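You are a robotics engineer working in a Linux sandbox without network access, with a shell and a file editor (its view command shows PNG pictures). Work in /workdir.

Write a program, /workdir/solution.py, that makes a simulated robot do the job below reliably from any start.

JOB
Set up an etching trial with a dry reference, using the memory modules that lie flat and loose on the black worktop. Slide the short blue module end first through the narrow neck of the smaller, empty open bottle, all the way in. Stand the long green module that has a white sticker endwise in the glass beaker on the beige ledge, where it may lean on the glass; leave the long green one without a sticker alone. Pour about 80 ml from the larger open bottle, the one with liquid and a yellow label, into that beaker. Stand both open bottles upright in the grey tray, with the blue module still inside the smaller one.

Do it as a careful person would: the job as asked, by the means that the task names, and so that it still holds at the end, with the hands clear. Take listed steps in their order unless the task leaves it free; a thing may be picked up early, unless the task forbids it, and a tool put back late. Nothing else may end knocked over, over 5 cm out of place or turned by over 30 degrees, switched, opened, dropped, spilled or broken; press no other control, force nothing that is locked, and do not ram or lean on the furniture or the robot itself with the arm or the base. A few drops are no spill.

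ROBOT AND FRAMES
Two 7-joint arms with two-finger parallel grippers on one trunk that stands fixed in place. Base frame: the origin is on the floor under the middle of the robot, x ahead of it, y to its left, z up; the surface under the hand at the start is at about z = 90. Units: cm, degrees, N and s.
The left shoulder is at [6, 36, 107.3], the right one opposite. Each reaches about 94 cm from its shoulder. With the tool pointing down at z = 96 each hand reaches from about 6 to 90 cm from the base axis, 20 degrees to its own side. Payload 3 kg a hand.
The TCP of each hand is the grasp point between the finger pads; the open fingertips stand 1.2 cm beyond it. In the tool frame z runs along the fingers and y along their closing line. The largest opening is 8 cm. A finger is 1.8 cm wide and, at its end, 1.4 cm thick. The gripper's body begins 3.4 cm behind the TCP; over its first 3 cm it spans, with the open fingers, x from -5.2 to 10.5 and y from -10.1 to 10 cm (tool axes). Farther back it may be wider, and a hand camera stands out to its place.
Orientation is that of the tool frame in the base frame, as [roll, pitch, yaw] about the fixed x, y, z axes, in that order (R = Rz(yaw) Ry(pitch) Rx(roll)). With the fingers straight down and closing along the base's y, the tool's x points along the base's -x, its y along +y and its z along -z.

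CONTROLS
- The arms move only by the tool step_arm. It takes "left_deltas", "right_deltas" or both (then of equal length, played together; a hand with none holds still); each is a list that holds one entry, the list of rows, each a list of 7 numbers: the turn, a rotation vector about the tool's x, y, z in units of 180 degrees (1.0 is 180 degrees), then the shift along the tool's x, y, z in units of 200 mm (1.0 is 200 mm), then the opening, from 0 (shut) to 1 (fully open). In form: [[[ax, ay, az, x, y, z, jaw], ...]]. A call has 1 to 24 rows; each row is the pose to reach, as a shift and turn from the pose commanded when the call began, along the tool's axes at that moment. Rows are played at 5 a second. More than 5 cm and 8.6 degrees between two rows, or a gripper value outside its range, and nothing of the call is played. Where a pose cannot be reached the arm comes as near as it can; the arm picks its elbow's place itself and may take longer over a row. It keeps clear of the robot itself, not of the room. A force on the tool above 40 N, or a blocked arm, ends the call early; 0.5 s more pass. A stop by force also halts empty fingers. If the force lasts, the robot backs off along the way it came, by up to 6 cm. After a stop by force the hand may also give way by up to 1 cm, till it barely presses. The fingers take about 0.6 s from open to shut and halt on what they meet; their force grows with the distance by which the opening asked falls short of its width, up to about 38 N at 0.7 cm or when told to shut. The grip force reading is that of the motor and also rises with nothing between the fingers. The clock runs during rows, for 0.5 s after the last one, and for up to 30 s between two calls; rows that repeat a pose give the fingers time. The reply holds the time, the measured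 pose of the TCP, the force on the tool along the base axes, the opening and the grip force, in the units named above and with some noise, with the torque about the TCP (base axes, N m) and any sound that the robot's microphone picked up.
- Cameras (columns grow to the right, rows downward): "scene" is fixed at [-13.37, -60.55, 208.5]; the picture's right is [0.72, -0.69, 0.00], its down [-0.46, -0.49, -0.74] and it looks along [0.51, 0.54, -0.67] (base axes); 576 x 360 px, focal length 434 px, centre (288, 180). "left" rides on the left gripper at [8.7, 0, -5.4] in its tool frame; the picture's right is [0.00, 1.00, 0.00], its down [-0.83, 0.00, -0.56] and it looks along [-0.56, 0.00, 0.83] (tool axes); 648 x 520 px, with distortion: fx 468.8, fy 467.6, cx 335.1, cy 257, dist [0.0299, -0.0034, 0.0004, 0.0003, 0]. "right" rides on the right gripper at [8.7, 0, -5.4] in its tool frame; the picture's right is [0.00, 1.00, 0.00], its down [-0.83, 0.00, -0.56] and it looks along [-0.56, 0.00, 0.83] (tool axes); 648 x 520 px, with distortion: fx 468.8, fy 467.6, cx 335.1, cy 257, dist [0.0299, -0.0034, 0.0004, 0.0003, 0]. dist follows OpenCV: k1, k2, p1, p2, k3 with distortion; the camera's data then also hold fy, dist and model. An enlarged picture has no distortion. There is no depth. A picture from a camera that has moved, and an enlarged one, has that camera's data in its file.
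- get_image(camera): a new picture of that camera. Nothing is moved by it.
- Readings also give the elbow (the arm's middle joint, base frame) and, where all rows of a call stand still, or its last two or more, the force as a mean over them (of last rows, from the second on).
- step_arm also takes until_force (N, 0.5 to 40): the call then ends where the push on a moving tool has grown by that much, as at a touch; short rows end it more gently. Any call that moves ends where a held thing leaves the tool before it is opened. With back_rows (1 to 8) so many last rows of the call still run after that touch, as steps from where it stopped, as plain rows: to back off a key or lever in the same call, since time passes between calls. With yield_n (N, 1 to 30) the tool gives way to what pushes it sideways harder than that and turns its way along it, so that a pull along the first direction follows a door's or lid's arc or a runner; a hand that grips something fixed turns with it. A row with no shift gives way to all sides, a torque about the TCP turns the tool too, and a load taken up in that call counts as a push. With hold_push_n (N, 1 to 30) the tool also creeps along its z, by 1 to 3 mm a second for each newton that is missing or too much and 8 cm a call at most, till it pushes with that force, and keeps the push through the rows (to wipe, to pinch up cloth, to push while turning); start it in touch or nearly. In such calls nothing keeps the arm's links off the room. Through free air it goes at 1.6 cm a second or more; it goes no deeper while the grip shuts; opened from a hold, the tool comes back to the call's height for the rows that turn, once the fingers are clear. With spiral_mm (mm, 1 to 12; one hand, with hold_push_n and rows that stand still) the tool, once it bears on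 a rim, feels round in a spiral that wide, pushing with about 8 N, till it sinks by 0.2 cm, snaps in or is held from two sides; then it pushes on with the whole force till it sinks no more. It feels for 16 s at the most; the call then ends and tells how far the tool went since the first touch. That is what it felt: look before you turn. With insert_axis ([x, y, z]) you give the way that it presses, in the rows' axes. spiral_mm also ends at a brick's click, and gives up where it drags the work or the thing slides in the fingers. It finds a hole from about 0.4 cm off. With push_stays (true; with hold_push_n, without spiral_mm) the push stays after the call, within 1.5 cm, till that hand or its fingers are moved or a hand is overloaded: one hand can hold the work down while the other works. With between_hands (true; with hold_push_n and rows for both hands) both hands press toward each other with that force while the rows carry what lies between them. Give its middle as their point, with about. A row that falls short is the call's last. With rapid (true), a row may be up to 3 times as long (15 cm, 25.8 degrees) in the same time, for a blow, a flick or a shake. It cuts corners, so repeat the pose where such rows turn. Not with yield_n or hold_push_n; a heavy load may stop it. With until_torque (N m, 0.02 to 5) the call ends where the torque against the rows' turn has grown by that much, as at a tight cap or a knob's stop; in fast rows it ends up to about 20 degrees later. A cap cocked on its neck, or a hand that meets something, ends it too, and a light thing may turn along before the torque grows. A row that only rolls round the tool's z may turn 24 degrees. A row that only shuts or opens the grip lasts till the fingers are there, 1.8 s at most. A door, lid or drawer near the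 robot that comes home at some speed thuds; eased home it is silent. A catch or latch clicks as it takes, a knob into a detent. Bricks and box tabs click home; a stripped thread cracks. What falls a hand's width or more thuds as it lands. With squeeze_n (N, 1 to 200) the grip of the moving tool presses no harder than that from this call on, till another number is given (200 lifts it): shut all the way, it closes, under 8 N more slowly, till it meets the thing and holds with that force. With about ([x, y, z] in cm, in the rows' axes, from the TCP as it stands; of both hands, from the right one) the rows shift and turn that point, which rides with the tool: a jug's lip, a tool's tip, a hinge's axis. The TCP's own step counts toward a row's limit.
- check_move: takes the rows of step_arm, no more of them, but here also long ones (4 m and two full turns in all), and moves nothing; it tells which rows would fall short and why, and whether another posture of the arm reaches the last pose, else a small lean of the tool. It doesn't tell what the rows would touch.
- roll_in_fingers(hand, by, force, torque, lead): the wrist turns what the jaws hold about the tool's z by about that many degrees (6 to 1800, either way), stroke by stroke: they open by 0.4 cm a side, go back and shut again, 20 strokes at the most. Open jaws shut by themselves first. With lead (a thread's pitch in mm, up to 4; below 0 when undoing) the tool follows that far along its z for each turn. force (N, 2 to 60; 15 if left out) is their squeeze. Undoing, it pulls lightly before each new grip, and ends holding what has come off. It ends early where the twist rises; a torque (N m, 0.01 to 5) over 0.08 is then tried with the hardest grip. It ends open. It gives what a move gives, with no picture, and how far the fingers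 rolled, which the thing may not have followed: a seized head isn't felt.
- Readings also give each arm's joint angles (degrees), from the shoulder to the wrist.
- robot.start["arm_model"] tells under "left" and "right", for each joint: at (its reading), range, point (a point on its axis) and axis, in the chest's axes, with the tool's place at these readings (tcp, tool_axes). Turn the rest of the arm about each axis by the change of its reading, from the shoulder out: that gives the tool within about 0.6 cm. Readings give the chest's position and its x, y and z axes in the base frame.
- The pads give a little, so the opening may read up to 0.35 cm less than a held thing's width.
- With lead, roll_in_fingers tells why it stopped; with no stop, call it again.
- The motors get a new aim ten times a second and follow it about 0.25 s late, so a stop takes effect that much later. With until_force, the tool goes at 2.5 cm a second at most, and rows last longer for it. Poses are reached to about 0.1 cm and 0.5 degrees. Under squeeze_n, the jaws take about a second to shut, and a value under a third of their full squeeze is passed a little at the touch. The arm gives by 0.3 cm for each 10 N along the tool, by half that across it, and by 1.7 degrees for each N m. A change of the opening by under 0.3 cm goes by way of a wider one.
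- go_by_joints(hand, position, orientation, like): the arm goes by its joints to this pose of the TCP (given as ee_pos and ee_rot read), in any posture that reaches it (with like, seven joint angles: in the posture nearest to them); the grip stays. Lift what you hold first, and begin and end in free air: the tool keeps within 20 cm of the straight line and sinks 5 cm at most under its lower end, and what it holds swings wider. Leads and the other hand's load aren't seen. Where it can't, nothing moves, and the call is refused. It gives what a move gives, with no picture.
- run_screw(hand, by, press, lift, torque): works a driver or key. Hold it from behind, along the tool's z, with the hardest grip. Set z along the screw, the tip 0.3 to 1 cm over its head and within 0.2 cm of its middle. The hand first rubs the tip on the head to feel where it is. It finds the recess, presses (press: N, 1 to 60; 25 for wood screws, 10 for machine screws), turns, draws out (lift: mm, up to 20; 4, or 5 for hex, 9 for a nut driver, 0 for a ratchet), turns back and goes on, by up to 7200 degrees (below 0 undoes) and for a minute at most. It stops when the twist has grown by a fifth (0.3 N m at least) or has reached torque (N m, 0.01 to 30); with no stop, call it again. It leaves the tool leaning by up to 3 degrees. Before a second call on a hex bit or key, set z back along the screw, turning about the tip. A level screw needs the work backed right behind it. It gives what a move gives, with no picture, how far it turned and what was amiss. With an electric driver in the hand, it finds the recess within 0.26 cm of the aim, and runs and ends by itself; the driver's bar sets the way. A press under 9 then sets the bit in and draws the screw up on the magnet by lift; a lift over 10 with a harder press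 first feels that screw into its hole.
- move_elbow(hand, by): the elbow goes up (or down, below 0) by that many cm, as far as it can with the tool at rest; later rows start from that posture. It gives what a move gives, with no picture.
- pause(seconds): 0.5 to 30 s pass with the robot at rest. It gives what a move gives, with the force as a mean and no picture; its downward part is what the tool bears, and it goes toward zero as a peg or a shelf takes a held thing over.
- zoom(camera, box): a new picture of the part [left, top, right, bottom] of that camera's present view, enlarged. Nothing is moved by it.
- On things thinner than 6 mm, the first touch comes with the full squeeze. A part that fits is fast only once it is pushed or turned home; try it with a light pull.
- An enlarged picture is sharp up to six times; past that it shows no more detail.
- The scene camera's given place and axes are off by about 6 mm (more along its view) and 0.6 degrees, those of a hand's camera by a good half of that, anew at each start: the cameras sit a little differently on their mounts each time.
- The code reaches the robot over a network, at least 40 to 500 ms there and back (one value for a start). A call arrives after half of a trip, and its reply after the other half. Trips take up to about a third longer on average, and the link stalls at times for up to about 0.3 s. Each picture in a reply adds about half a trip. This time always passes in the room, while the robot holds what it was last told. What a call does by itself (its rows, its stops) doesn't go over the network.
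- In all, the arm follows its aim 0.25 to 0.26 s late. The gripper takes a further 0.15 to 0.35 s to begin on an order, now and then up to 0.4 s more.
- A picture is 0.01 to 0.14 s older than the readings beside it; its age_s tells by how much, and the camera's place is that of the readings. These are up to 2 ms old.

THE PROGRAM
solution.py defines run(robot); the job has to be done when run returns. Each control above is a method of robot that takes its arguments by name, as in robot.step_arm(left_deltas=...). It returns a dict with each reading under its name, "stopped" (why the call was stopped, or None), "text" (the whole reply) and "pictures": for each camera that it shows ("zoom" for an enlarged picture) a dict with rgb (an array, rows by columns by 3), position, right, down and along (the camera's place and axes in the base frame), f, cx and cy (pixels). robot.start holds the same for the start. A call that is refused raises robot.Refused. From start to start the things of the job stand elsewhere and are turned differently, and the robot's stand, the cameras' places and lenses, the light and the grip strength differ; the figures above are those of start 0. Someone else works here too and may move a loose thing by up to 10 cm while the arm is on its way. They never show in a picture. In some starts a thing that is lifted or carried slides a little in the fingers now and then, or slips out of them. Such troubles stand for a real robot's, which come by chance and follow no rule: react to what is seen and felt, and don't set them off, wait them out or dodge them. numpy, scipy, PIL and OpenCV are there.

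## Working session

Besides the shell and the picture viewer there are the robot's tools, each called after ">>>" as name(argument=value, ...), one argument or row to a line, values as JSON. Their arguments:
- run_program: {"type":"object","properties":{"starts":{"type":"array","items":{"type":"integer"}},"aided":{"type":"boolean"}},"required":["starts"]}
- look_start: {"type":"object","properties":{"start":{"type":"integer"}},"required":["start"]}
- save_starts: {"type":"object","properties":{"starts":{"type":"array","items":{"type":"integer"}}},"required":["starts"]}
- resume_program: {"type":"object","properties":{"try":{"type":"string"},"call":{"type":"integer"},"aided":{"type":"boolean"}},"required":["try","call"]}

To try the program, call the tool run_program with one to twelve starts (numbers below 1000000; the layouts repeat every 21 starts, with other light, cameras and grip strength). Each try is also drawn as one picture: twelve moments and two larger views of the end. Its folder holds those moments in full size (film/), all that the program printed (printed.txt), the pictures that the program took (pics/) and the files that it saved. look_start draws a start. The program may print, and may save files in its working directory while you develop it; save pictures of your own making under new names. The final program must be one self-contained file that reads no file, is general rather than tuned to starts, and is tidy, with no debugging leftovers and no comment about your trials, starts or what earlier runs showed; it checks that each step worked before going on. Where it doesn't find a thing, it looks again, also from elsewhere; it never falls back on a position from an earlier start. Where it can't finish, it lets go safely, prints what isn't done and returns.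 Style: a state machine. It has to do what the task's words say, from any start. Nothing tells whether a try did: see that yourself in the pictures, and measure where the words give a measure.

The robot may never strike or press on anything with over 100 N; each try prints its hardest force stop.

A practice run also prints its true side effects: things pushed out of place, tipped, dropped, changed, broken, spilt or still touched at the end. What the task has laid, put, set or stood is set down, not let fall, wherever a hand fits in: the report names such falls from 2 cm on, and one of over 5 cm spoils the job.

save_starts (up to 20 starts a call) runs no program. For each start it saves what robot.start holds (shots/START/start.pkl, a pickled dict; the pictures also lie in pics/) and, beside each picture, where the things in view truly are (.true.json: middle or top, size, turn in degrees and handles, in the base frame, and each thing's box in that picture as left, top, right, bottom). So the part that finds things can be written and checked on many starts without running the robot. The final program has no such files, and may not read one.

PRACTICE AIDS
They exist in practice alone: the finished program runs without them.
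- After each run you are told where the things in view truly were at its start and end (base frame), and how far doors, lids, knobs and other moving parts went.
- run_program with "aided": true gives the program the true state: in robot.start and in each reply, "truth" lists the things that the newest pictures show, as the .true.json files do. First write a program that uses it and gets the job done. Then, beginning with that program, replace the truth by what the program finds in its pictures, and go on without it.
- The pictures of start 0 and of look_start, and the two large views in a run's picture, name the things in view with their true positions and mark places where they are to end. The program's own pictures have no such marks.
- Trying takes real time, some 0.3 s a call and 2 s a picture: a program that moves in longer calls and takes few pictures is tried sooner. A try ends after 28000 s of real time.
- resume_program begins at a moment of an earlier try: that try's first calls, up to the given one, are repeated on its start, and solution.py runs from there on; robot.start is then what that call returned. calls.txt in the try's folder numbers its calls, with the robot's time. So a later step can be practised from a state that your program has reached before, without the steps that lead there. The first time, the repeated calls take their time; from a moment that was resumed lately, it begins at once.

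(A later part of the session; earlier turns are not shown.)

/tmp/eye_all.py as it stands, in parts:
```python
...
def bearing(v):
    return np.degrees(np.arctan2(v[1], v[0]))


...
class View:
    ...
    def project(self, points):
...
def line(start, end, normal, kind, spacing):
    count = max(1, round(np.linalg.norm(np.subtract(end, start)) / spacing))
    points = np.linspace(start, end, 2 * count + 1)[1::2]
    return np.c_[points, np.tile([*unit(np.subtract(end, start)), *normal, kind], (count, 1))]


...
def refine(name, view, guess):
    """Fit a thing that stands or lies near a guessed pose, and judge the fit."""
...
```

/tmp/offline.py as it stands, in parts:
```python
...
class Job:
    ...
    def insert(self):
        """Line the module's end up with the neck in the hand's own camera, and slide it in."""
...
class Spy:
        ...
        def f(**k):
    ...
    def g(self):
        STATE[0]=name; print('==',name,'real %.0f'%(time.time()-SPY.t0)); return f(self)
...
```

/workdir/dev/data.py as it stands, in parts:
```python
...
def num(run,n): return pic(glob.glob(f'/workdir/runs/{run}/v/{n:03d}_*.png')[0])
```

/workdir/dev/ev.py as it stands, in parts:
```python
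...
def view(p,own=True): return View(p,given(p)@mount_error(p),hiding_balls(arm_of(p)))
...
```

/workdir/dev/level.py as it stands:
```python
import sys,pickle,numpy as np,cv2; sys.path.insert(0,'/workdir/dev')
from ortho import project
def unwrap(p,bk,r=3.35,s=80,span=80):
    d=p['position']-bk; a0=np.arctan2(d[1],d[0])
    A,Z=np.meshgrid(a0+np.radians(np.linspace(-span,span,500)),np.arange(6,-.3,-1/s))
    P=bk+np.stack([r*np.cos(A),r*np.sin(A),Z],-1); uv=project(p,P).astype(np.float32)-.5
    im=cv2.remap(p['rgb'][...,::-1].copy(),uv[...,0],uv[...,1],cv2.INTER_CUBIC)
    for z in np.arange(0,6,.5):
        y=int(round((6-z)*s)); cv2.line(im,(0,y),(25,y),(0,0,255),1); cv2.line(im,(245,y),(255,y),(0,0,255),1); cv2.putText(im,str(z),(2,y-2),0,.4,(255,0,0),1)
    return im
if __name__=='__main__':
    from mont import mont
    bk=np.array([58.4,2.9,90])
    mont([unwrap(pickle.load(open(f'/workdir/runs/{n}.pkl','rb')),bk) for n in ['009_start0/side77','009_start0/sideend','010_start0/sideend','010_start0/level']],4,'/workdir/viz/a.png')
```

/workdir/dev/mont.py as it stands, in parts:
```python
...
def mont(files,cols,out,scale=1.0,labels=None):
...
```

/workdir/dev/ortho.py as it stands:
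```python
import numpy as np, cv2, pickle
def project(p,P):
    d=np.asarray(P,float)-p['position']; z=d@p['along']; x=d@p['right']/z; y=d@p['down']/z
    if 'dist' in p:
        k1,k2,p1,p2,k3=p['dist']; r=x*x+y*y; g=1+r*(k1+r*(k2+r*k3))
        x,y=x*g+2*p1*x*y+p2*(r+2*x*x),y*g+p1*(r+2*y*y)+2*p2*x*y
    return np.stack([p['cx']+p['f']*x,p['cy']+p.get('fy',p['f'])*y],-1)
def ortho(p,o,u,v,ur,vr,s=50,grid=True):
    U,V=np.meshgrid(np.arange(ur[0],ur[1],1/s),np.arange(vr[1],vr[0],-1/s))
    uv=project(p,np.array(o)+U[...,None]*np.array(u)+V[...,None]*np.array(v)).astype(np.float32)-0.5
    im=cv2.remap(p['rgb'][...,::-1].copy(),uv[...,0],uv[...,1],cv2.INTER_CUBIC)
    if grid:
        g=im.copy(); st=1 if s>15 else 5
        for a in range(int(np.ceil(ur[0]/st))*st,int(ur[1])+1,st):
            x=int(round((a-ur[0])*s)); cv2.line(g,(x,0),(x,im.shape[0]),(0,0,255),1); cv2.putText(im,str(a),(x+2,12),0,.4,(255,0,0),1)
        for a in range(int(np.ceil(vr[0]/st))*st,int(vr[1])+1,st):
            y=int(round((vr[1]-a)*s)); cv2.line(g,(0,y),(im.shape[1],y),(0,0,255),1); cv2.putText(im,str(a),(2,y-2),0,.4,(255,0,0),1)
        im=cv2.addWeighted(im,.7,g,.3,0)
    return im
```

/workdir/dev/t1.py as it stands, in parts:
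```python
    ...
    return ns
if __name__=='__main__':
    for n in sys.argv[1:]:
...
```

View /workdir/viz/g.png

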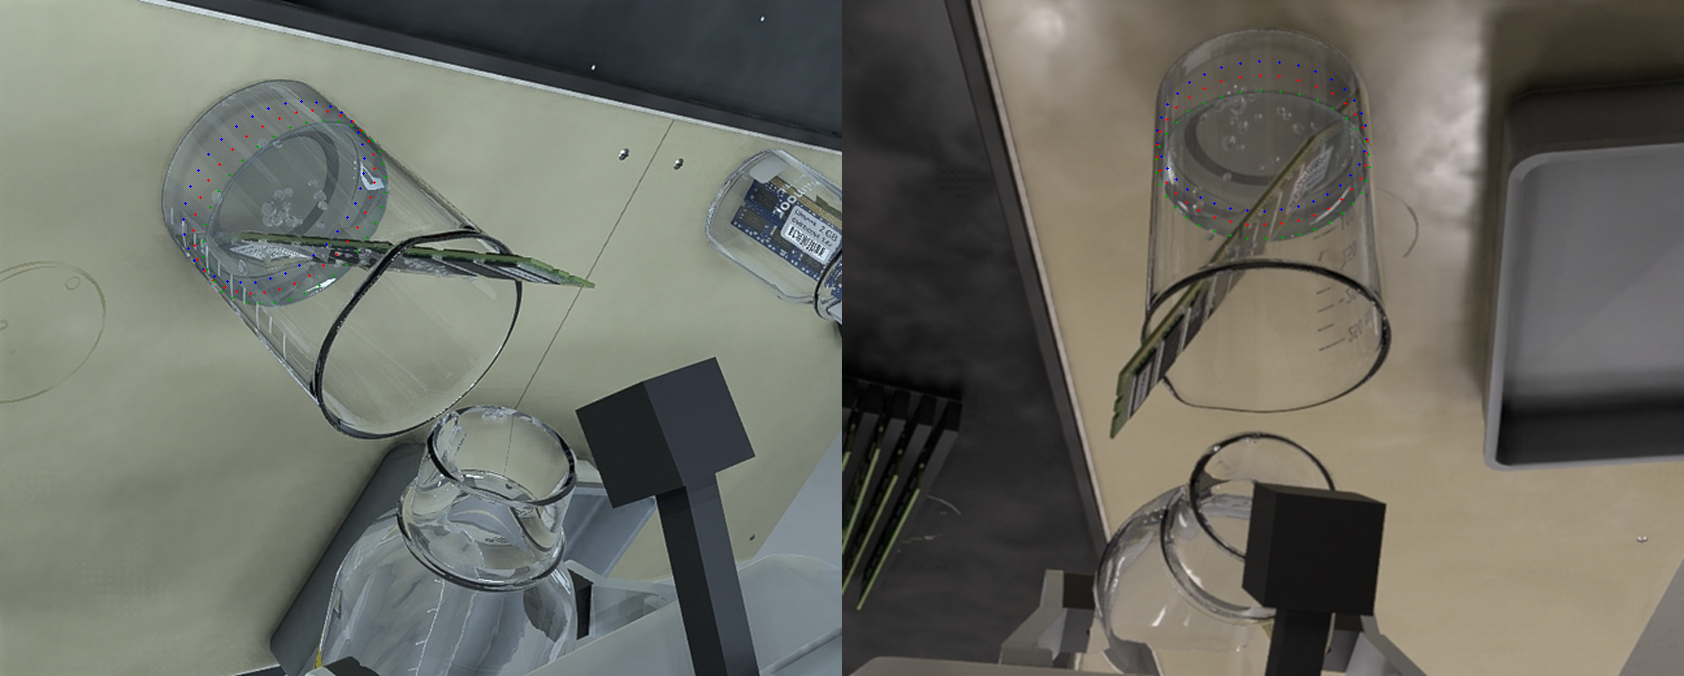

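```bash
cd /workdir; cat > dev/lev2.py <<'E'
import sys; sys.path.insert(0,'dev')
from ev import *
def unwrap(p,r=3.35,s=60):
    v=view(p); T=refine('beaker',v,p['things']['beaker']).pose; bk=T[:3,3]
    a0=bearing(v.position-bk)
    A,Z=np.meshgrid(np.radians(a0+np.linspace(-180,180,900)),np.arange(10,-.3,-1/s))
    uv=v.project(bk+np.stack([r*np.cos(A),r*np.sin(A),Z],-1)).astype(np.float32)
    im=cv2.remap(v.rgb[...,::-1].copy(),uv,None,cv2.INTER_CUBIC)
    for z in np.arange(0,10,.5):
        y=int(round((10-z)*s))
        for x in (0,225,450,675): cv2.line(im,(x,y),(x+10,y),(0,0,255),1)
        cv2.putText(im,str(z),(12,y+3),0,.4,(255,0,0),1)
    return im
if __name__=='__main__':
    mont([unwrap(num(*[f(x) for f,x in zip((str,int),a.split(':'))])) for a in sys.argv[1:]],2,'viz/g.png',1,sys.argv[1:])
E
python dev/lev2.py 015_start105:151 015_start110:128 015_start110:124 015_start110:120
```

```text
(no output)
```

View /workdir/viz/g.png

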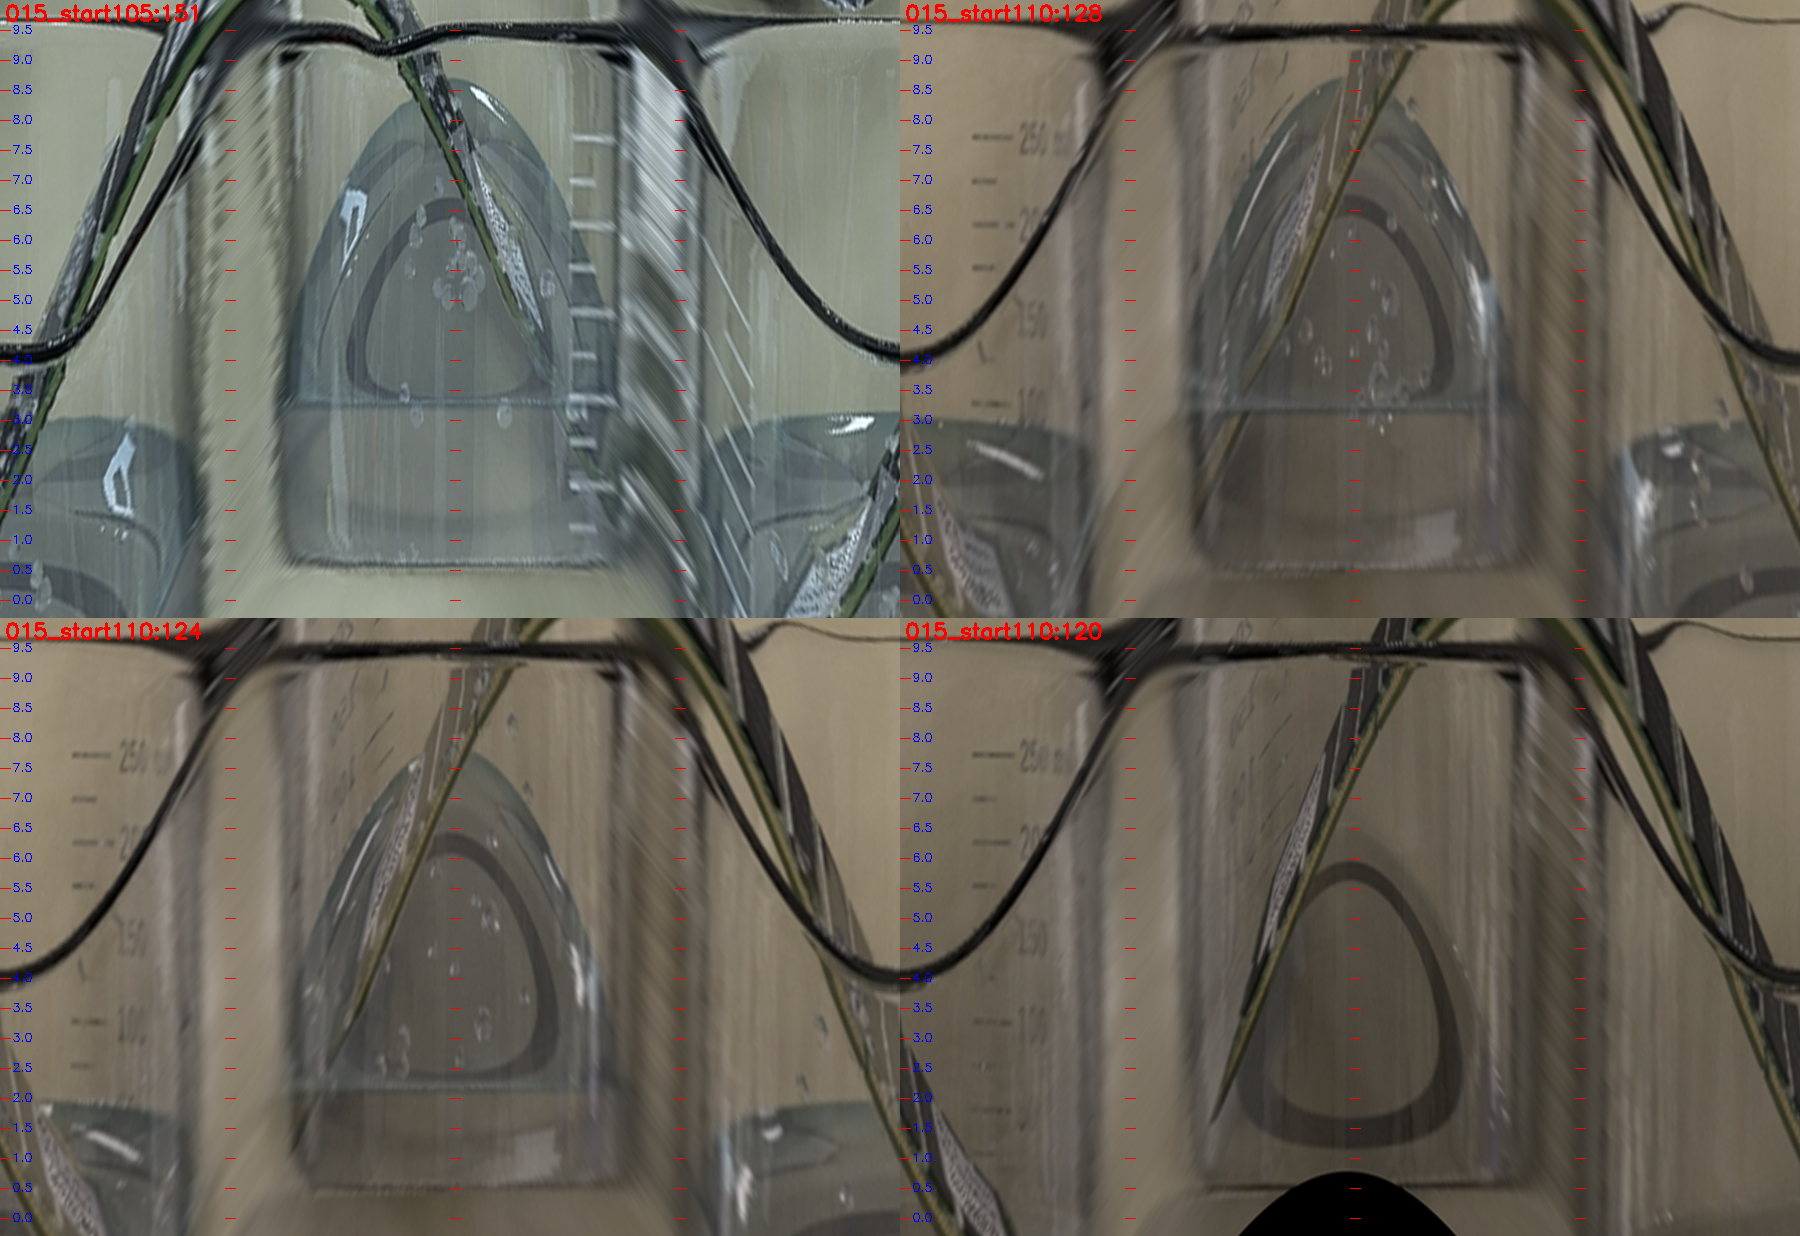

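```bash
cd /workdir; ls runs/009_start0 runs/010_start0; for r in 008 009 010; do echo "## $r"; grep -i -E "pause|weigh|tilt|ml|mean" runs/${r}_start0/printed.txt runs/${r}_start0/log.txt 2>/dev/null | cut -c1-190 | head -40; done; python dev/level.py
```

```text
runs/009_start0:
at.pkl
at.png
calls.txt
film
film.png
grip.pkl
grip.png
hover.pkl
hover.png
hover2.pkl
hover2.png
pics
printed.txt
side0.pkl
side0.png
side70.pkl
side70.png
side74.pkl
side74.png
side77.pkl
side77.png
side79.pkl
side79.png
side81.pkl
side81.png
side83.pkl
side83.png
side85.pkl
side85.png
side87.pkl
side87.png
side89.pkl
side89.png
side91.pkl
side91.png
sideend.pkl
sideend.png
sideendwide.pkl
sideendwide.png
solution.py
top0.pkl
top0.png
top77.pkl
top77.png
top85.pkl
top85.png
top91.pkl
top91.png

runs/010_start0:
calls.txt
film
film.png
level.pkl
level.png
pics
printed.txt
side78.pkl
side78.png
side80.pkl
side80.png
side82.pkl
side82.png
side84.pkl
side84.png
side86.pkl
side86.png
side88.pkl
side88.png
sideend.pkl
sideend.png
solution.py
## 008
runs/008_start0/printed.txt:5 pause right {'seconds': 0.5} t 39.6  [67.71, -8.34, 108.43] F [-0.1, -0.3, 0.2] [0.06, -0.09, -0.09] open 2.88 37.6 q [5, 12, 15, 110, 53, 41, 90] 
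runs/008_start0/printed.txt:6 pause right {'seconds': 0.5} t 40.7  [67.71, -8.34, 108.44] F [0.0, -1.2, 0.5] [-0.07, -0.19, -0.09] open 2.88 38.4 q [5, 12, 15, 110, 53, 41, 90] 
runs/008_start0/printed.txt:7 pause right {'seconds': 0.5} t 41.7  [67.71, -8.34, 108.44] F [-0.2, 0.2, -0.7] [-0.11, -0.1, -0.29] open 2.88 38.5 q [5, 12, 15, 110, 53, 41, 90] 
runs/008_start0/printed.txt:9 pause right {'seconds': 0.5} t 44.0  [69.73, -8.35, 108.49] F [0.3, 1.0, -0.1] [-0.17, -0.21, -0.13] open 2.88 37.5 q [5, 16, 15, 106, 51, 42, 92] 
runs/008_start0/printed.txt:10 pause right {'seconds': 0.5} t 45.0  [69.73, -8.35, 108.49] F [-0.1, 0.3, 0.3] [0.12, -0.06, -0.05] open 2.88 38.2 q [5, 16, 15, 106, 51, 42, 92] 
runs/008_start0/printed.txt:11 pause right {'seconds': 0.5} t 46.1  [69.73, -8.35, 108.49] F [-0.5, 0.0, 0.6] [0.32, 0.13, -0.02] open 2.88 38.5 q [5, 16, 15, 106, 51, 42, 92] 
runs/008_start0/printed.txt:13 pause right {'seconds': 0.5} t 48.3  [69.73, -8.33, 108.39] F [-0.6, 0.7, 0.1] [-0.03, 0.1, -0.12] open 2.88 38.5 q [5, 16, 15, 106, 51, 42, 92] 
runs/008_start0/printed.txt:14 pause right {'seconds': 0.5} t 49.4  [69.73, -8.33, 108.39] F [0.6, -0.4, -1.0] [-0.14, 0.46, -0.48] open 2.88 37.8 q [5, 16, 15, 106, 51, 42, 92] 
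runs/008_start0/printed.txt:15 pause right {'seconds': 0.5} t 50.4  [69.73, -8.33, 108.39] F [-0.2, -0.7, 0.2] [-0.22, -0.05, 0.07] open 2.88 37.2 q [5, 16, 15, 106, 51, 42, 92] 
runs/008_start0/printed.txt:17 pause right {'seconds': 0.5} t 52.7  [69.73, -8.2, 108.38] F [-0.6, 0.9, -1.3] [0.14, 0.02, -0.36] open 2.88 38.0 q [5, 16, 15, 106, 51, 42, 92] 
runs/008_start0/printed.txt:18 pause right {'seconds': 0.5} t 53.7  [69.73, -8.2, 108.38] F [-0.4, -0.3, 0.5] [-0.07, -0.11, -0.37] open 2.88 38.1 q [5, 16, 15, 106, 51, 42, 92] 
runs/008_start0/printed.txt:19 pause right {'seconds': 0.5} t 54.8  [69.73, -8.2, 108.38] F [0.3, -0.3, 0.2] [-0.02, 0.27, -0.35] open 2.88 38.1 q [5, 16, 15, 106, 51, 42, 92] 
runs/008_start0/printed.txt:21 pause right {'seconds': 0.5} t 57.0  [69.74, -8.34, 108.4] F [0.1, -0.5, -0.2] [-0.04, 0.0, -0.12] open 2.88 37.9 q [5, 16, 15, 106, 51, 42, 92] 
runs/008_start0/printed.txt:22 pause right {'seconds': 0.5} t 58.1  [69.74, -8.34, 108.4] F [0.3, 0.5, -0.5] [0.0, 0.03, -0.06] open 2.88 37.7 q [5, 16, 15, 106, 51, 42, 92] 
runs/008_start0/printed.txt:23 pause right {'seconds': 0.5} t 59.1  [69.74, -8.34, 108.4] F [-0.4, 0.2, -0.4] [0.11, -0.06, -0.17] open 2.88 37.3 q [5, 16, 15, 106, 51, 42, 92] 
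runs/008_start0/printed.txt:25 pause right {'seconds': 0.5} t 61.4  [69.74, -8.34, 108.4] F [0.2, 0.0, 0.8] [0.24, -0.1, -0.29] open 2.88 38.1 q [5, 16, 15, 106, 51, 42, 92] 
runs/008_start0/printed.txt:26 pause right {'seconds': 0.5} t 62.4  [69.74, -8.34, 108.4] F [0.9, 0.1, 0.2] [-0.09, 0.07, -0.11] open 2.88 37.8 q [5, 16, 15, 106, 51, 42, 92] 
runs/008_start0/printed.txt:27 pause right {'seconds': 0.5} t 63.5  [69.74, -8.34, 108.4] F [0.3, -0.6, 0.6] [0.02, 0.08, 0.06] open 2.88 37.8 q [5, 16, 15, 106, 51, 42, 92] 
runs/008_start0/printed.txt:29 pause right {'seconds': 0.5} t 65.7  [69.75, -8.39, 105.34] F [0.5, 0.7, -0.9] [-0.09, -0.07, -0.12] open 2.88 38.2 q [5, 18, 15, 107, 54, 39, 88] 
runs/008_start0/printed.txt:30 pause right {'seconds': 0.5} t 66.8  [69.74, -8.39, 105.34] F [0.1, -0.8, -0.6] [-0.2, 0.16, -0.12] open 2.88 38.1 q [5, 18, 15, 107, 54, 39, 88] 
runs/008_start0/printed.txt:31 pause right {'seconds': 0.5} t 67.8  [69.75, -8.39, 105.34] F [-1.2, -0.2, 1.6] [0.08, 0.07, 0.0] open 2.88 38.0 q [5, 18, 15, 107, 54, 39, 88] 
## 009
runs/009_start0/printed.txt:{'name': 'etchant bottle', 'centre': [48.7, 22.3, 96.8], 'size': [7.2, 7.2, 13.7], 'yaw': 178.0, 'tilt': 0, 'foot_top_z': [90.0, 103.7]}
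runs/009_start0/printed.txt:{'name': 'etchant bottle', 'centre': [48.7, 22.3, 96.8], 'size': [7.2, 7.2, 13.7], 'yaw': 179.0, 'tilt': 0, 'foot_top_z': [90.0, 103.7]}
runs/009_start0/printed.txt:10 pause right {'seconds': 5} t 16.2  [45.54, -29.23, 129.53] F [0.5, -1.0, -0.4] [-0.09, 0.03, 0.07] open 7.99 0.0 q [4, -26, 4, 112, 2, 94, 8] 
runs/009_start0/printed.txt:12 pause right {'seconds': 10} t 28.3  [45.54, -29.22, 129.52] F [0.0, -0.2, -0.6] [-0.06, 0.05, -0.02] open 7.99 0.0 q [4, -26, 4, 112, 2, 94, 8] 
runs/009_start0/printed.txt:20 pause right {'seconds': 2} t 44.9  [39.72, 8.08, 100.82] F [0.6, -0.7, -0.1] [-0.1, -0.06, -0.02] open 7.99 0.0 q [45, 18, 26, 113, -59, 86, 64] 
runs/009_start0/printed.txt:70 {'name': 'etchant bottle', 'centre': [59.2, 11.3, 101.9], 'size': [7.2, 7.2, 13.7], 'yaw': 170.0, 'tilt': 71, 'foot_top_z': [95.6, 108.3]} {'name': 'lab beaker
runs/009_start0/printed.txt:23 pause right {'seconds': 2} t 49.6  [39.73, 8.08, 100.82] F [-0.4, -0.9, 0.0] [0.07, -0.03, 0.04] open 7.99 0.0 q [45, 18, 26, 113, -59, 86, 64] 
runs/009_start0/printed.txt:74 {'name': 'etchant bottle', 'centre': [59.2, 11.3, 102.3], 'size': [7.2, 7.2, 13.7], 'yaw': 171.0, 'tilt': 75, 'foot_top_z': [96.3, 108.3]} {'name': 'lab beaker
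runs/009_start0/printed.txt:26 pause right {'seconds': 2} t 53.9  [39.73, 8.08, 100.82] F [0.0, -0.6, -0.1] [-0.03, -0.16, -0.02] open 7.99 0.2 q [45, 18, 26, 113, -59, 86, 64] 
runs/009_start0/printed.txt:77 {'name': 'etchant bottle', 'centre': [59.2, 11.3, 102.5], 'size': [7.2, 7.2, 13.7], 'yaw': 172.0, 'tilt': 77, 'foot_top_z': [96.8, 108.3]} {'name': 'lab beaker
runs/009_start0/printed.txt:30 pause right {'seconds': 2} t 58.1  [39.72, 8.08, 100.82] F [-0.1, -0.4, 0.2] [-0.05, 0.07, -0.04] open 7.99 0.0 q [45, 18, 26, 113, -59, 86, 64] 
runs/009_start0/printed.txt:79 {'name': 'etchant bottle', 'centre': [59.3, 11.3, 102.6], 'size': [7.2, 7.2, 13.7], 'yaw': 173.0, 'tilt': 80, 'foot_top_z': [97.2, 108.1]} {'name': 'lab beaker
runs/009_start0/printed.txt:33 pause right {'seconds': 2} t 62.2  [39.72, 8.08, 100.82] F [0.3, 0.2, -0.5] [-0.05, 0.06, 0.02] open 7.99 0.0 q [45, 18, 26, 113, -59, 86, 64] 
runs/009_start0/printed.txt:81 {'name': 'etchant bottle', 'centre': [59.3, 11.3, 102.8], 'size': [7.2, 7.2, 13.7], 'yaw': 173.0, 'tilt': 82, 'foot_top_z': [97.5, 108.1]} {'name': 'lab beaker
runs/009_start0/printed.txt:36 pause right {'seconds': 2} t 66.2  [39.72, 8.09, 100.82] F [0.0, -0.6, -0.3] [-0.1, -0.2, 0.0] open 7.99 0.1 q [45, 18, 26, 113, -59, 86, 64] 
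runs/009_start0/printed.txt:83 {'name': 'etchant bottle', 'centre': [59.2, 11.2, 103.1], 'size': [7.2, 7.2, 13.7], 'yaw': 173.0, 'tilt': 83, 'foot_top_z': [98.1, 108.2]} {'name': 'lab beaker
runs/009_start0/printed.txt:39 pause right {'seconds': 2} t 70.4  [39.72, 8.08, 100.82] F [-0.4, 0.0, 0.4] [0.02, -0.17, -0.09] open 7.99 0.0 q [45, 18, 26, 113, -59, 86, 64] 
runs/009_start0/printed.txt:left_mean force: [0.01, -0.03, -3.22]
runs/009_start0/printed.txt:right_mean force: [0.02, -0.17, -0.09]
runs/009_start0/printed.txt:85 {'name': 'etchant bottle', 'centre': [59.2, 11.2, 103.2], 'size': [7.2, 7.2, 13.7], 'yaw': 174.0, 'tilt': 85, 'foot_top_z': [98.4, 108.1]} {'name': 'lab beaker
runs/009_start0/printed.txt:43 pause right {'seconds': 2} t 74.7  [39.73, 8.08, 100.82] F [0.0, -0.7, 0.4] [-0.02, 0.07, 0.0] open 7.99 0.1 q [45, 18, 26, 113, -59, 86, 64] 
runs/009_start0/printed.txt:87 {'name': 'etchant bottle', 'centre': [59.2, 11.0, 103.5], 'size': [7.2, 7.2, 13.7], 'yaw': 174.0, 'tilt': 88, 'foot_top_z': [98.9, 108.1]} {'name': 'lab beaker
runs/009_start0/printed.txt:46 pause right {'seconds': 2} t 78.7  [39.72, 8.08, 100.82] F [-0.2, 0.0, 0.3] [-0.04, -0.01, -0.03] open 7.99 0.0 q [45, 18, 26, 113, -59, 86, 64] 
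runs/009_start0/printed.txt:89 {'name': 'etchant bottle', 'centre': [59.2, 11.0, 103.8], 'size': [7.2, 7.2, 13.7], 'yaw': 175.0, 'tilt': 89, 'foot_top_z': [99.4, 108.2]} {'name': 'lab beaker
runs/009_start0/printed.txt:49 pause right {'seconds': 2} t 82.8  [39.72, 8.08, 100.82] F [-0.6, -0.5, -0.1] [-0.06, 0.05, -0.04] open 7.99 0.0 q [45, 18, 26, 113, -59, 86, 64] 
runs/009_start0/printed.txt:91 {'name': 'etchant bottle', 'centre': [59.2, 11.0, 104.0], 'size': [7.2, 7.2, 13.7], 'yaw': 175.0, 'tilt': 92, 'foot_top_z': [99.5, 108.5]} {'name': 'lab beaker
runs/009_start0/printed.txt:53 pause right {'seconds': 10} t 98.5  [39.72, 8.08, 100.82] F [-0.5, -0.1, -0.5] [0.01, -0.06, 0.04] open 7.99 0.0 q [45, 18, 26, 113, -59, 86, 64] 
## 010
runs/010_start0/printed.txt:1 pause {'seconds': 30} t 75.4 L [0.01, 0.06, -3.37] [-0.03, 0.03, 0.03] 7.01 R [-0.04, -0.05, 0.05] 7.99 real 57.0
runs/010_start0/printed.txt:2 pause {'seconds': 30} t 105.9 L [0.01, 0.0, -3.37] [-0.06, -0.01, 0.02] 7.01 R [0.04, 0.01, 0.0] 7.99 real 67.5
runs/010_start0/printed.txt:3 pause {'seconds': 30} t 136.5 L [-0.04, 0.03, -3.34] [-0.04, -0.04, 0.01] 7.01 R [-0.03, 0.0, -0.03] 7.99 real 61.9
runs/010_start0/printed.txt:left_mean force: [-0.04, 0.03, -3.34]
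runs/010_start0/printed.txt:right_mean force: [-0.03, 0.0, -0.03]
runs/010_start0/printed.txt:TILT 78 78.10012079230404 78
runs/010_start0/printed.txt:5 pause {'seconds': 5} t 145.7 L [0.17, -0.15, -3.4] [-0.07, 0.02, 0.01] 7.01 R [-0.02, -0.03, 0.04] 7.99 real 13.9
runs/010_start0/printed.txt:6 pause {'seconds': 5} t 151.2 L [0.03, 0.07, -3.48] [-0.08, 0.02, 0.01] 7.01 R [0.0, -0.16, 0.08] 7.99 real 14.1
runs/010_start0/printed.txt:7 pause {'seconds': 10} t 161.8 L [0.04, 0.01, -3.26] [-0.06, -0.02, -0.01] 7.01 R [-0.02, 0.02, -0.06] 7.99 real 22.9
runs/010_start0/printed.txt:8 pause {'seconds': 30} t 192.3 L [0.0, -0.01, -3.41] [-0.07, 0.02, -0.01] 7.01 R [0.01, -0.01, -0.02] 7.99 real 66.8
runs/010_start0/printed.txt:TILT 80 80.00000000000001 80
runs/010_start0/printed.txt:11 pause {'seconds': 5} t 199.6 L [0.03, -0.01, -3.33] [-0.03, 0.01, -0.01] 7.01 R [0.05, 0.05, 0.02] 7.99 real 13.6
runs/010_start0/printed.txt:12 pause {'seconds': 5} t 205.2 L [-0.06, -0.07, -3.38] [-0.02, 0.04, 0.02] 7.01 R [0.12, -0.07, 0.04] 7.99 real 11.9
runs/010_start0/printed.txt:13 pause {'seconds': 10} t 215.7 L [-0.02, -0.06, -3.4] [-0.03, 0.01, 0.01] 7.01 R [0.07, -0.07, 0.06] 7.99 real 23.9
runs/010_start0/printed.txt:14 pause {'seconds': 30} t 246.3 L [0.01, -0.01, -3.35] [-0.06, 0.01, -0.02] 7.01 R [0.04, 0.04, 0.01] 7.99 real 60.0
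runs/010_start0/printed.txt:TILT 82 81.9 82
runs/010_start0/printed.txt:17 pause {'seconds': 5} t 253.5 L [0.06, -0.05, -3.37] [-0.08, -0.05, 0.01] 7.01 R [0.08, -0.09, -0.02] 7.99 real 20.7
runs/010_start0/printed.txt:18 pause {'seconds': 5} t 259.1 L [0.05, 0.07, -3.3] [-0.04, -0.05, 0.02] 7.01 R [-0.05, -0.05, -0.1] 7.99 real 12.0
runs/010_start0/printed.txt:19 pause {'seconds': 10} t 269.7 L [-0.09, 0.01, -3.43] [-0.05, 0.0, 0.01] 7.01 R [-0.01, 0.08, 0.01] 7.99 real 22.2
runs/010_start0/printed.txt:20 pause {'seconds': 30} t 300.3 L [-0.05, 0.0, -3.35] [-0.06, 0.01, 0.01] 7.01 R [-0.02, -0.01, 0.05] 7.99 real 65.0
runs/010_start0/printed.txt:TILT 84 84.10011640714606 84
runs/010_start0/printed.txt:23 pause {'seconds': 5} t 307.6 L [-0.08, -0.02, -3.25] [-0.08, 0.0, -0.01] 7.01 R [0.05, 0.04, 0.01] 7.99 real 80.4
runs/010_start0/printed.txt:24 pause {'seconds': 5} t 313.1 L [0.05, -0.03, -3.19] [-0.05, 0.04, -0.03] 7.01 R [-0.07, -0.07, 0.04] 7.99 real 14.4
runs/010_start0/printed.txt:25 pause {'seconds': 10} t 323.7 L [0.03, -0.04, -3.18] [-0.04, 0.0, -0.03] 7.01 R [0.05, -0.01, -0.04] 7.99 real 23.1
runs/010_start0/printed.txt:26 pause {'seconds': 30} t 354.3 L [-0.01, -0.07, -3.18] [-0.02, 0.03, -0.02] 7.01 R [0.03, 0.03, -0.05] 7.99 real 55.3
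runs/010_start0/printed.txt:TILT 86 85.90002877862815 86
runs/010_start0/printed.txt:29 pause {'seconds': 5} t 361.7 L [0.02, 0.1, -3.06] [-0.01, 0.01, 0.01] 7.01 R [-0.05, 0.11, -0.04] 7.99 real 76.3
runs/010_start0/printed.txt:30 pause {'seconds': 5} t 367.2 L [0.11, 0.06, -2.94] [-0.04, -0.02, 0.03] 7.01 R [-0.02, 0.0, -0.03] 7.99 real 8.8
runs/010_start0/printed.txt:31 pause {'seconds': 10} t 377.8 L [-0.05, -0.1, -3.03] [-0.07, 0.0, -0.01] 7.01 R [0.05, -0.03, -0.01] 7.99 real 17.1
runs/010_start0/printed.txt:32 pause {'seconds': 30} t 408.3 L [0.0, -0.04, -2.99] [-0.03, 0.03, -0.03] 7.01 R [0.01, 0.0, 0.02] 7.99 real 54.6
runs/010_start0/printed.txt:TILT 88 88.2000283676998 88
runs/010_start0/printed.txt:35 pause {'seconds': 5} t 415.6 L [-0.16, -0.03, -2.66] [-0.04, 0.01, 0.01] 7.01 R [-0.08, 0.07, -0.06] 7.99 real 46.9
runs/010_start0/printed.txt:36 pause {'seconds': 5} t 421.2 L [-0.1, 0.13, -2.87] [-0.05, 0.02, 0.02] 7.01 R [0.05, 0.0, -0.05] 7.99 real 8.8
runs/010_start0/printed.txt:37 pause {'seconds': 10} t 431.7 L [0.08, -0.06, -2.89] [-0.04, -0.02, -0.02] 7.01 R [0.0, 0.06, -0.04] 7.99 real 21.8
runs/010_start0/printed.txt:38 pause {'seconds': 30} t 462.3 L [0.0, -0.05, -2.83] [-0.06, 0.0, 0.01] 7.01 R [0.0, 0.02, -0.01] 7.99 real 63.0
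runs/010_start0/printed.txt:41 pause {'seconds': 30} t 497.6 L [0.01, -0.05, -2.85] [0.02, 0.05, 0.0] 7.01 R [-0.01, -0.03, 0.0] 7.99 real 52.0
runs/010_start0/printed.txt:42 pause {'seconds': 30} t 528.1 L [-0.01, 0.0, -2.84] [0.0, 0.0, 0.02] 7.01 R [0.03, 0.02, 0.03] 7.99 real 53.9
```

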